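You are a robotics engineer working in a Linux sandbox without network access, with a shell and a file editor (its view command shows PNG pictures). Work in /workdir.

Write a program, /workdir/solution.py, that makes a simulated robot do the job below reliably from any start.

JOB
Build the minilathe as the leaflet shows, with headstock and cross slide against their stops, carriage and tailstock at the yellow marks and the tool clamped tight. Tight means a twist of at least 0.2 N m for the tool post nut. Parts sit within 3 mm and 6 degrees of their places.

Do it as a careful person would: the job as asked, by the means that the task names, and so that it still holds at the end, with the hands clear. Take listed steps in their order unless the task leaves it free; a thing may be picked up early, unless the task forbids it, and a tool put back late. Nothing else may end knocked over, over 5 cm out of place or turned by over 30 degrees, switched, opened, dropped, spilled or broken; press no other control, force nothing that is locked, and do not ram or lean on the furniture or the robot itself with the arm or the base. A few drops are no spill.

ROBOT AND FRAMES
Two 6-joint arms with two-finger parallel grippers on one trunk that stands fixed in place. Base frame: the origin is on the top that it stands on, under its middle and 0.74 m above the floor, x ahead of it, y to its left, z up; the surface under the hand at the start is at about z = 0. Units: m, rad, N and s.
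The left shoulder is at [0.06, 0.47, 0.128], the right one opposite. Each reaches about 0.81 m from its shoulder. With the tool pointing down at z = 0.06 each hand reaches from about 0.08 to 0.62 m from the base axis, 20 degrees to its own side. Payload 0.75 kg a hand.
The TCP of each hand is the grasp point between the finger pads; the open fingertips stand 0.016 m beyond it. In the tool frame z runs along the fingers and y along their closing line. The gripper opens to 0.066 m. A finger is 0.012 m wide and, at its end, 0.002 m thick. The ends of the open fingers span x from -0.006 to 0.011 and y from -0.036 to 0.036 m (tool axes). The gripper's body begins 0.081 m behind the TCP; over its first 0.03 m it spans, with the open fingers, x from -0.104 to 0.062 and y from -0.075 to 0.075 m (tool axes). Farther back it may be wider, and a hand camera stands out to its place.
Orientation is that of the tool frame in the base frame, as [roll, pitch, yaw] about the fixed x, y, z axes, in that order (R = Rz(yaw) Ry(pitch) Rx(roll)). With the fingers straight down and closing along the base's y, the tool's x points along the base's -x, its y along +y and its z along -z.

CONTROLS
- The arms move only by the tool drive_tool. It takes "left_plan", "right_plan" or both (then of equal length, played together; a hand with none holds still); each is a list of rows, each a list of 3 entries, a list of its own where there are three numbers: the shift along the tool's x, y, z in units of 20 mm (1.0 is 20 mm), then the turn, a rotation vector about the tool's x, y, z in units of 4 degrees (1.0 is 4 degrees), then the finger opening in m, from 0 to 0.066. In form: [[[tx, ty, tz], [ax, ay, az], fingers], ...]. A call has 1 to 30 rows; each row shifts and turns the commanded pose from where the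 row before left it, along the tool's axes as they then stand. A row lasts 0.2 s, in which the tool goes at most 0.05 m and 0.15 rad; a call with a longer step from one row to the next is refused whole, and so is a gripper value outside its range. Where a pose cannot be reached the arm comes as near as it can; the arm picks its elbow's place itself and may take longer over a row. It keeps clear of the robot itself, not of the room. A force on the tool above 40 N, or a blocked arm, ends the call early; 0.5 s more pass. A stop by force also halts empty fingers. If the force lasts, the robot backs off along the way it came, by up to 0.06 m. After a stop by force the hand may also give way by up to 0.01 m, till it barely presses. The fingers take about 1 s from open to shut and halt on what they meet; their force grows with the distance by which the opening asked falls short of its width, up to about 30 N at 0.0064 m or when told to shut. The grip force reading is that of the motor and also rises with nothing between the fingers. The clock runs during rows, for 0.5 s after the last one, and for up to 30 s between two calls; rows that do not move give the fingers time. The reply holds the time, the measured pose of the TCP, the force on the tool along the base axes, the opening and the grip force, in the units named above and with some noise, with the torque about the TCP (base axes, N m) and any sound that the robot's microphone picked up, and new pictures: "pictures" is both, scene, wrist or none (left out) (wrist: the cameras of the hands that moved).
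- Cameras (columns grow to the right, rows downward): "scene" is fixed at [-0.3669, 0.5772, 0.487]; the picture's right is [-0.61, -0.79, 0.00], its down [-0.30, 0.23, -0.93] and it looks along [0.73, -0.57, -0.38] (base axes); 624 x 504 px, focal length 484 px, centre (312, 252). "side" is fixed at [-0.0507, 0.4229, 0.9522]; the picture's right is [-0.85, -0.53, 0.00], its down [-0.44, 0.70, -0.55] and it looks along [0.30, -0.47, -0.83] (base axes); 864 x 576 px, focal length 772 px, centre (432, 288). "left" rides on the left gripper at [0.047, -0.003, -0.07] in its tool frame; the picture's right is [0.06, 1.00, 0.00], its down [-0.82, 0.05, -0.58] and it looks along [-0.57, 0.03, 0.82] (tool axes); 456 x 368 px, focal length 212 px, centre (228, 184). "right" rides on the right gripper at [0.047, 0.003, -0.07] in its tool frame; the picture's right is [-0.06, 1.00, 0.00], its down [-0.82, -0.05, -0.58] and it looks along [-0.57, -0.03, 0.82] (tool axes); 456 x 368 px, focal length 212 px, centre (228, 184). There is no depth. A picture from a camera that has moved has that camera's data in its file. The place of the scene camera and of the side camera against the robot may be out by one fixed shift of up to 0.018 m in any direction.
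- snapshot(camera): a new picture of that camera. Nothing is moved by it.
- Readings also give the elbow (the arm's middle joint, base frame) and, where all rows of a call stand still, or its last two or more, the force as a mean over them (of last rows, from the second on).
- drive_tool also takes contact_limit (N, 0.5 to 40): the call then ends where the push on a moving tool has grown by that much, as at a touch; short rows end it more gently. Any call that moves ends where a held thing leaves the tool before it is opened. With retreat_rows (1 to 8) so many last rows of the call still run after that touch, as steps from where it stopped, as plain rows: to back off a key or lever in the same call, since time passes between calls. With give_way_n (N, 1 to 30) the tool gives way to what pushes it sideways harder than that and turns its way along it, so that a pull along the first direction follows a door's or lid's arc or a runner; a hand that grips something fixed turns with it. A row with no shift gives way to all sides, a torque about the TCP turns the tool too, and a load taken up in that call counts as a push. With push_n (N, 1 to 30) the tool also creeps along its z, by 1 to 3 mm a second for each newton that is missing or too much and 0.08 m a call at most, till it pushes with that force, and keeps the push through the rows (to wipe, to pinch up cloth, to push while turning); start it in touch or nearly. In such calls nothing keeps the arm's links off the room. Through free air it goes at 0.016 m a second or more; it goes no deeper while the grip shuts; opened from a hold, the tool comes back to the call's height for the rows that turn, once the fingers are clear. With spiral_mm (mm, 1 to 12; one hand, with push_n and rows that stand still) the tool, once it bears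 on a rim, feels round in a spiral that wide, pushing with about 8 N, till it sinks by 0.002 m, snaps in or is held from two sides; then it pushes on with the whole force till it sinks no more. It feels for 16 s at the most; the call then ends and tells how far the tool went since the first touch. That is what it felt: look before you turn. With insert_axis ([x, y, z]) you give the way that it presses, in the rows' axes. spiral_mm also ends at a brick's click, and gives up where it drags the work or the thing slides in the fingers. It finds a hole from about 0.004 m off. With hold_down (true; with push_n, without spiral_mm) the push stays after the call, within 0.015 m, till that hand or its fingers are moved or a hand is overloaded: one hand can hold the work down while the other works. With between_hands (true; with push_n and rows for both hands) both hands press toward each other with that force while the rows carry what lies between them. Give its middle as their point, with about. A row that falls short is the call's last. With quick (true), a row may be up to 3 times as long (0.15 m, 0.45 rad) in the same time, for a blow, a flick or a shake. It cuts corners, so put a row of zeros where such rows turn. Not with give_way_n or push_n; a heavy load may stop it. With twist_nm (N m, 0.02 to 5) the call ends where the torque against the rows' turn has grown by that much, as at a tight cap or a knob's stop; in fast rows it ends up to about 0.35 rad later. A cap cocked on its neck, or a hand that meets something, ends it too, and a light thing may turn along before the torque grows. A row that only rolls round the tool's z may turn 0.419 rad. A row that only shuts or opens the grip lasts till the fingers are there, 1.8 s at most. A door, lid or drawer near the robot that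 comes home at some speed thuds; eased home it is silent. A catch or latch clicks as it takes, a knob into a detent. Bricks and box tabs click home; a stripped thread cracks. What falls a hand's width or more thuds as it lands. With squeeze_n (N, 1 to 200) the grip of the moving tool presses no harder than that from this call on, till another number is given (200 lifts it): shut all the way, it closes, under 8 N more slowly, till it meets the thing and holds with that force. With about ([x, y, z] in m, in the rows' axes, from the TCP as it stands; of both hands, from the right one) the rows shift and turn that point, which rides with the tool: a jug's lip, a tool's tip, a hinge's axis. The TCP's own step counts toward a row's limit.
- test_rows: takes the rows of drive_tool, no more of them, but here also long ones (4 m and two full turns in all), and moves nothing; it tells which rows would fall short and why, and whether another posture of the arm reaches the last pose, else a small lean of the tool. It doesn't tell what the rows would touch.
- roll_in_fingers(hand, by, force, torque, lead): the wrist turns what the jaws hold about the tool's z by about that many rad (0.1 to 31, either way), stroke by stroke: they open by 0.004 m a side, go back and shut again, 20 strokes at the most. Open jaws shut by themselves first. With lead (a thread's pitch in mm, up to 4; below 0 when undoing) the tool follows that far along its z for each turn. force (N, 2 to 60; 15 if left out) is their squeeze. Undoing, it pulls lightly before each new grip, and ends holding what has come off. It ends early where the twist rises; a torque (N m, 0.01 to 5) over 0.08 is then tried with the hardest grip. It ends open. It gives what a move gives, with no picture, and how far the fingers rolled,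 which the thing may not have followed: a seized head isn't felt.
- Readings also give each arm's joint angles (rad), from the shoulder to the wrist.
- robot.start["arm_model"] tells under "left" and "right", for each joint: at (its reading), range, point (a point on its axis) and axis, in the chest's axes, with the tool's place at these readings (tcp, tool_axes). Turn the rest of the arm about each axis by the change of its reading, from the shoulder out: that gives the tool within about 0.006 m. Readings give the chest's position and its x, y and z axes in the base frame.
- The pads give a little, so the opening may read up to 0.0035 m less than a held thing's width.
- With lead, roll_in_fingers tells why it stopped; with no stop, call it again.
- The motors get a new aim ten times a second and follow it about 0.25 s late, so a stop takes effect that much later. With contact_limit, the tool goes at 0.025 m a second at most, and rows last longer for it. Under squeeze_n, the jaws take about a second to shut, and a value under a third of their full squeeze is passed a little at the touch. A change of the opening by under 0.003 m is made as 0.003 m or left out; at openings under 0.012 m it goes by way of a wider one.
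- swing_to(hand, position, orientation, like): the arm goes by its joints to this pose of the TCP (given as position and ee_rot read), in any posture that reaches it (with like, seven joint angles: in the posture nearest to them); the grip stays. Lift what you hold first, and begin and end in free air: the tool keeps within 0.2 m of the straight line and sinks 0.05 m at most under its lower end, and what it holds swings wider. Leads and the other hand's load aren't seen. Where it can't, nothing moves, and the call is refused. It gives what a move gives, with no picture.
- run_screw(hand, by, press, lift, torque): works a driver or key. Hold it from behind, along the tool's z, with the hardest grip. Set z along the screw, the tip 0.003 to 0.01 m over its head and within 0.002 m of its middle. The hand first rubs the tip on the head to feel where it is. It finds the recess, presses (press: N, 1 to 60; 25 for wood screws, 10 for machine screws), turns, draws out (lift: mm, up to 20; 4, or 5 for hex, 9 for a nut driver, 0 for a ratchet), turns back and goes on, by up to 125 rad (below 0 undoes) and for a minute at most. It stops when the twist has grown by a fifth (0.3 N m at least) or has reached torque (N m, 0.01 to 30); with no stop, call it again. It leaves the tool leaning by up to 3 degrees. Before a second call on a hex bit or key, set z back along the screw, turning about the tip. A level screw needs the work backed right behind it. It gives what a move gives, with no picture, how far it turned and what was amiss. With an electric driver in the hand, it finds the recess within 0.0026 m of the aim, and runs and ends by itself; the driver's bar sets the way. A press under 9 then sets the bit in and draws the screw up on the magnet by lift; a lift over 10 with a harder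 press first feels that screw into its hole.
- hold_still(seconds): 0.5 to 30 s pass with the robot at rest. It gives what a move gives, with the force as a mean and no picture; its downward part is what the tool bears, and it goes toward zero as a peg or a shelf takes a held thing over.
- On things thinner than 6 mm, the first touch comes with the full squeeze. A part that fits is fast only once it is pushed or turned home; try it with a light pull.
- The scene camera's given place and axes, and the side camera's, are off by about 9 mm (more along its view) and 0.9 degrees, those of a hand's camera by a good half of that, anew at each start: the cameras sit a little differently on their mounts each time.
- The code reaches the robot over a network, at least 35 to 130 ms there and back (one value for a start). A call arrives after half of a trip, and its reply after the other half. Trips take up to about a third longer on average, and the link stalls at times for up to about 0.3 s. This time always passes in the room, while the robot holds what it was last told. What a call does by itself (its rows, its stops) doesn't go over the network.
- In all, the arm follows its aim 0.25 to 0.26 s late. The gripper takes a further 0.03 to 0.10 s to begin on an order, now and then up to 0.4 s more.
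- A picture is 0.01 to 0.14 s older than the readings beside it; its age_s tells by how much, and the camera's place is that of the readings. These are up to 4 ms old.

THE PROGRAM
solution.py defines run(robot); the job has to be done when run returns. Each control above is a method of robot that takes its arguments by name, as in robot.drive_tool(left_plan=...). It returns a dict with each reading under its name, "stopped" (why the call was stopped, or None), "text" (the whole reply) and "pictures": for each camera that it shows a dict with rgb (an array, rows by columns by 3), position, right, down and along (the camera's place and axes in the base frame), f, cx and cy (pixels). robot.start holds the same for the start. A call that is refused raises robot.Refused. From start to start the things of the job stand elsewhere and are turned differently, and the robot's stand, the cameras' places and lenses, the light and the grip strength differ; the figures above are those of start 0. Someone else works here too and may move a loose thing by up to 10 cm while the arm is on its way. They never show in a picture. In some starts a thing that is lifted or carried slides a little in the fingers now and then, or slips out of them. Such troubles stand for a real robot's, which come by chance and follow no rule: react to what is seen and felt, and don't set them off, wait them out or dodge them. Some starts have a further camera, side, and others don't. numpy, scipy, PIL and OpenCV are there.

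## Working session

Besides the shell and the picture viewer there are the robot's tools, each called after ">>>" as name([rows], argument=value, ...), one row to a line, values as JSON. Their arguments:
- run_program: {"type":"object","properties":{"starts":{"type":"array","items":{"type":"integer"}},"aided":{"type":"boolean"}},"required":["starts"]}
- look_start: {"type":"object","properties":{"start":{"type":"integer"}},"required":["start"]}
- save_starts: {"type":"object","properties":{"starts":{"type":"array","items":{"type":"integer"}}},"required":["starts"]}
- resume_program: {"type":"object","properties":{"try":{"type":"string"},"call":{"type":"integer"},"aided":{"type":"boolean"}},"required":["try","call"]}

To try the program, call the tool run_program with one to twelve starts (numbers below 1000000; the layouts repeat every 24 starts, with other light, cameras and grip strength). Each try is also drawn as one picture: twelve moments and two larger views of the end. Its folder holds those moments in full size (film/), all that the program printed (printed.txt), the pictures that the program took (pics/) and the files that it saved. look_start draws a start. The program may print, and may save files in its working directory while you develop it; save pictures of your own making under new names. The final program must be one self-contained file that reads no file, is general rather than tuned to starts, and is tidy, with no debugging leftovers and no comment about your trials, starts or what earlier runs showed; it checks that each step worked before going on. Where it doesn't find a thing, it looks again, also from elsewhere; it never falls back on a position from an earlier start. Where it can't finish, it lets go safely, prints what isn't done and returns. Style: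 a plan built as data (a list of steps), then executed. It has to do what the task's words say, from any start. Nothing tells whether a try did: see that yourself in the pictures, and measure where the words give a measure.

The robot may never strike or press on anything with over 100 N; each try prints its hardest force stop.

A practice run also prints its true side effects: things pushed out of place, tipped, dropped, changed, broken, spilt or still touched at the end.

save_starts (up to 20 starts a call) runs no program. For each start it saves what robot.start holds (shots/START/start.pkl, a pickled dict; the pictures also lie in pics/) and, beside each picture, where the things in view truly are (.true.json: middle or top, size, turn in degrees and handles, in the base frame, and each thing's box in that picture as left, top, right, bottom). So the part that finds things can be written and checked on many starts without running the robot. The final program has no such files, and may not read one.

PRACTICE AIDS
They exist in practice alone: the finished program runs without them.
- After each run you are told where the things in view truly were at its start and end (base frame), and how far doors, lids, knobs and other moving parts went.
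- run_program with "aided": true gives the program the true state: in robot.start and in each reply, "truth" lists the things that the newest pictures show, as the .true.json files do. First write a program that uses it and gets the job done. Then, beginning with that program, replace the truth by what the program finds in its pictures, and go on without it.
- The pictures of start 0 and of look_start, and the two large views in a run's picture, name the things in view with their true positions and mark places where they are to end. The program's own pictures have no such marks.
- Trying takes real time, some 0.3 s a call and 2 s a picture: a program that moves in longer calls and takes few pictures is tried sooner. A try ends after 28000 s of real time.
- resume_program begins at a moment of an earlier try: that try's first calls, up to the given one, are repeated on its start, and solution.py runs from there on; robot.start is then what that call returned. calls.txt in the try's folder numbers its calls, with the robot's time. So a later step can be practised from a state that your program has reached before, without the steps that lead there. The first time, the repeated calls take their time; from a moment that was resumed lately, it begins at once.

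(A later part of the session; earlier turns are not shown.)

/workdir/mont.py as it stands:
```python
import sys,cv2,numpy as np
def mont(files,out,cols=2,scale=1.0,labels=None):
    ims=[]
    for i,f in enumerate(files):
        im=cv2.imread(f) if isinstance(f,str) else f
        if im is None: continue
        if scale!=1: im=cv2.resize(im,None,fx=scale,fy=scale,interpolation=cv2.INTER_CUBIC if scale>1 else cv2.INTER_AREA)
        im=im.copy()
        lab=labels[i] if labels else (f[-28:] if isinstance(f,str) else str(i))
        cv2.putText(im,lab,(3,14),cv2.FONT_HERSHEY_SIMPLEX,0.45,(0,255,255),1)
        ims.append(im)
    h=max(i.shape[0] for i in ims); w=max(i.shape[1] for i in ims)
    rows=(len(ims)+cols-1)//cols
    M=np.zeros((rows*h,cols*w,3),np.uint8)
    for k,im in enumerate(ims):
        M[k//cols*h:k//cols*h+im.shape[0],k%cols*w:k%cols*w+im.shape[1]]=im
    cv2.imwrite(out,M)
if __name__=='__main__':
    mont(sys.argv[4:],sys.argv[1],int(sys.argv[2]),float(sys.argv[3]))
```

```bash
cd /workdir && cat dv.py t25.py exp8.py exp6.py
```

```text
# dev helpers
import pickle,time,glob,json
from src.f_find import *
from mont import mont
np.set_printoptions(precision=2,suppress=True,linewidth=170)
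def load(s,run=None):
    f=sorted(glob.glob(f'runs/01[45]_start{s}/log.pkl'))[-1]
    st,L=pickle.load(open(f,'rb'));A={h:Arm(h,st) for h in('left','right')};P=[]
    for r in L: a=A[r['hand']];a.read(r);P.append(HandPicture(a,r['pictures'][a.name]))
    return st,list(A.values()),P
NAME={'lathe bed':'bed','headstock':'headstock','tailstock':'tailstock','spindle gear':'gear','motor unit':'motor','gear guard':'guard','lathe chuck':'chuck','carriage':'carriage','cross slide':'slide','tool post':'post','turning tool':'tool','clamp ring':'ring','tail centre':'centre','end stop':'stop','handwheel':'wheel'}
def truth(s):
    seen={}
    for f in glob.glob(f'shots/{s}/pics/*.true.json'):
        for t in json.load(open(f))['things']: seen[(t['name'],tuple(t['centre']))]=t
    return [(NAME.get(t['name'],t['name']),np.array(t['centre'])*1000,t['yaw'],t['tilt']) for t in seen.values()]
STARTS=(0,1,2,3,4,5,6,7,8,10,13,17)
def draw(p,things,S=2,c=None,half=None):
    im=cv2.resize((255*(p.rgb[...,::-1]/255)**0.65).astype(np.uint8),None,fx=S,fy=S,interpolation=cv2.INTER_CUBIC)
    vis=[t for t in things if p.may_show(t)]
    for t in vis:
        e=Edges(p,t,vis,3,spacing=2)
        if not len(e): continue
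        d,w=e.match(e.now()[1],0.7)
        for u,ww in zip(e.pixels,w/e.trust): cv2.circle(im,tuple(np.rint((u+0.5)*S-0.5).astype(int).tolist()),int(S>2),(0,255,0) if ww>0.35 else (255,0,255),-1)
    if c is not None:
        u,d=p.project(np.array(c,float));u=((u+.5)*S).astype(int);h=int(half*p.f/d*S);M=np.array([[1,0,h-u[0]],[0,1,h-u[1]]],float);im=cv2.warpAffine(im,M,(2*h,2*h))
    return im[::-1,::-1].copy()
def ortho(P,z=8,S=.8):
    g=np.dstack(np.meshgrid(np.arange(520,-720,-1/S),np.arange(800,-60,-1/S)))[...,::-1];pts=np.dstack([g,np.full(g.shape[:2],z)]).reshape(-1,3);acc=W=0
    for p in P:
        u,d=p.project(pts);w=(p.shows(u)*(d>0)*np.abs(unit(p.T[:3,3]-pts)[:,2])**16).reshape(g.shape[:2])[...,None]
        acc=acc+w*cv2.remap(p.rgb,u.reshape(g.shape).astype('f4'),None,cv2.INTER_LINEAR)/p.arm.white*130;W=W+w
    return np.clip(acc/(W+1e-30),0,255).astype('u1')[...,::-1].copy(),lambda q:np.rint(np.stack([(520-q[...,1])*S,(800-q[...,0])*S],-1)).astype('i4')
def outline(im,to,things,col=(0,255,255)):
    for t in things:
        for s in t.shape.solids: cv2.polylines(im,[cv2.convexHull(to(apply(t.T,s.corners)))],True,col)
def prepared(s):
    import os
    f=f'/tmp/prep{s}.pkl'
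    if not os.path.exists(f):
        st,A,P=load(s);sp=calibrate(A,P)
        for a in A: a.white=table_colour([p for p in P if p.arm is a])
        pickle.dump((A,P,sp),open(f,'wb'))
    return pickle.load(open(f,'rb'))
from dv import *
import sys
FIX=[("room",(690,800),(-740,-580),4),("leaflet",(460,620),(-220,80),12),("bed",(80,480),(-380,120),180),("left tray",(200,450),(80,280),24),("right tray",(200,450),(-540,-320),24),("back tray",(380,540),(-320,-40),24)]
BIG=['guard','slide','headstock','tailstock','motor','carriage','stop','chuck'];SMALL=['gear','wheel','wheel','post','ring','centre','nut','tool']
out=[]
for s in map(int,sys.argv[1:]):
    A,P,sp=prepared(s);t0=time.time();known=[Thing('foot',ARM_FOOT,shift(*a.shoulder[:2])) for a in A]+[Thing('trunk',TRUNK,shift())]
    S=Search(P,known);msg=f'{s} init {time.time()-t0:.1f} '
    for n,*r in FIX:
        t,e=find_fixture(S,n,*r);msg+=f'{n} {t.T[:2,3].round()} {rotvec(t.T)[2]/DEG:.1f} e{e:.0f}; '
        if n=='room': t=Thing('room',ROOM,t.T);ymax=t.T[1,3]+965
        S.explain(t)
    msg+=f'{time.time()-t0:.1f}s';print(msg);tr=truth(s);msg=''
    for names in(BIG,SMALL):
        for t,e in find_parts(S,names,(-20,-720),(740,ymax)):
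            S.explain(t);c=[(norm(c-t.middle),yaw,tilt) for n,c,yaw,tilt in tr if n==t.name];d=min(c) if c else(0,0,0);tl=np.degrees(np.arccos(np.clip(t.T[2,2],-1,1)));yw=(np.degrees(np.arctan2(t.T[1,0],t.T[0,0]))-d[1]+180)%360-180
            rnd=t.name in('chuck','gear','wheel','centre','ring','nut');bad=d[0]>6 or(not rnd and(abs(tl-d[2])>6 or(d[2]<45 and abs(yw)>8 and t.name not in('guard','tool') and not(t.name=='stop' and abs(yw)>172))))
            msg+=f' {t.name}:{e:.0f}'+(f'(!d{d[0]:.0f} y{yw:.0f} t{tl:.0f}/{d[2]})' if bad else '')+(str(t.T[:3,2].round().astype(int)).replace(' ','') if rnd else '')
        msg+=f' |{time.time()-t0:.1f}s'
    print('   ',msg);im,to=ortho(P);outline(im,to,S.known);out.append(im);pickle.dump([(t.name,t.T) for t in S.known],open(f'/tmp/found{s}.pkl','wb'))
mont(out,'v/a.png',2)

import pickle
from scipy.spatial.transform import Rotation as Ro
DOWN=turn(Y,180)
def station(a,waist,reach,roll,tilt=15,z=415):
    return a.solve(shift(*a.shoulder[:2])@turn(Z,-a.side*waist)@shift(reach,0,z)@turn(Z,roll)@DOWN@turn(Y,tilt)@shift(0,0,200))
def run(robot):
    A={h:Arm(h,robot.start) for h in('left','right')};LOG=[]
    def go(a,q,pic=None):
        rows,path=a.rows([a.aim_for(q)]*2)
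        for i in range(0,len(rows),30): r=robot.drive_tool(**{a.name+'_plan':rows[i:i+30]},**(dict(pictures='wrist') if pic and i+30>=len(rows) else {}))
        a.aim=path[-1];a.read(r)
        if r['stopped'] or 'out of reach' in r['text']: print(r['stopped'],r['text'][-300:]);a.aim=a.q
        if pic: LOG.append(dict(r,hand=a.name))
    for a in A.values():
        U=a.frames(a.aim)[0];robot.swing_to(hand=a.name,position=(U[:3,3]/1000).tolist(),orientation=Ro.from_matrix(U[:3,:3]).as_euler('xyz').tolist())
        go(a,station(a,0,300,0,0,480))
    for h,waists in(('right',(2,24,46,68)),('left',(26,47,68))):
        a=A[h]
        for k,w in enumerate(waists):
            for reach,roll in((310,165),(310,0),(460,80),(460,-90)) if k%2==0 else((460,-165),(460,0),(310,-80),(310,90)): go(a,station(a,w,reach,roll),True)
        go(a,station(a,0,300,0,0,480))
    pickle.dump((robot.start,LOG),open('log.pkl','wb'))

import pickle,time
from scipy.spatial.transform import Rotation as Ro
np.set_printoptions(precision=2,suppress=True,linewidth=170)
DOWN=turn(Y,180)
SCATTER=np.array([.1,.14,.1,.1,.1,.1])*DEG
def run(robot):
    rng=np.random.default_rng(int(robot.start['right_position'][0]*1e4));LOG=[];st=robot.start
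    def drive(a,aims,tag,**kw):
        rows,path=a.rows(aims);q0=a.q
        for i in range(0,len(rows),30): r=robot.drive_tool(**{a.name+'_plan':rows[i:i+30]})
        a.aim=path[-1];a.read(r);LOG.append(dict(tag=tag,hand=a.name,aim=a.aim,q=a.q,q0=q0,t=r['time'],lead=a.lead,trim=a.trim,**kw))
        if r['stopped'] or 'out of reach' in r['text']: print(r['stopped'],r['text'][-300:]);a.aim=a.q
    def go(a,q,lead,gain,tag,hold=1,**kw):
        a.lead=lead;drive(a,[a.aim_for(q,lead)]*(1+hold),tag,goal=q,**kw);a.trim=a.trim+gain*(a.q-q)*np.abs(lead)
    def step(a,T,d,mode):
        if mode==0:
            q=a.solve(T);dq=q-a.q;return q,np.sign(dq)*(np.abs(dq)>.02*DEG)
        e=gap(a.tool(),T);W=np.diag(1/six(.2,.6));W[:3,:3]-=np.outer(d,d)*(1/.2-1/1.2);J=W@a.jacobian(a.q);e=W@e;best=None
        for use in product((0,1),repeat=6):
            use=np.array(use);Ju=J*use;dq=np.linalg.solve(Ju.T@Ju+np.eye(6)*1e-3,Ju.T@e);s=np.sign(dq)*use
            c=((J@dq-e)**2).sum()+((norm(J.T)*SCATTER*use*np.where(s==a.lead,.4,1))**2).sum()
            if best is None or c<best[0]: best=c,dq,s
        return a.q+best[1],best[2]
    a=Arm('right',st);k=int(st['right_position'][0]*1e4)%2
    for trial in range(24):
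        while True:
            T=shift(rng.uniform(180,440),rng.uniform(-350,-20),205)@turn(Z,rng.uniform(0,360))@turn(Y,rng.uniform(0,35))@turn(Z,rng.uniform(0,360))@DOWN
            d=-Z if trial%3==0 else rot(Z*rng.uniform(0,7))@X;q=a.solve(moved(T,-18*d),5*DEG)
            if np.isfinite(q+a.solve(T)).all() and abs(q[5])<2 and q[1]>-.3: break
        go(a,q,np.sign(q-a.q),.6,'go',2)
        if trial in(6,7,8,9):
            U=a.frames(a.aim)[0]
            try:
                r=robot.swing_to(hand='right',position=(U[:3,3]/1000).tolist(),orientation=Ro.from_matrix(U[:3,:3]).as_euler('xyz').tolist());q0=a.q;a.read(r);print('swing',r['time']-LOG[-1]['t'],(a.q-q0)/DEG,a.trim/DEG)
                if trial==6: print(r['text'][-250:]);a.trim=a.trim*0
            except robot.Refused as e: print('refused',e)
        mode=trial%2;E=[]
        for x in(15,12,9,6,3,0):
            G=moved(T,-x*d);q,lead=step(a,G,d,mode);go(a,q,lead,.6,'step',mode=mode);e=gap(G,a.tool());E.append(norm(e[:3]-d*(e[:3]@d)));LOG[-1]['lat']=E[-1]
        print(trial,mode,'V' if d[2] else 'H',np.array(E),'rot %.2f'%(norm(e[3:])/DEG),'trim',a.trim/DEG)
    pickle.dump(LOG,open('log.pkl','wb'))
```

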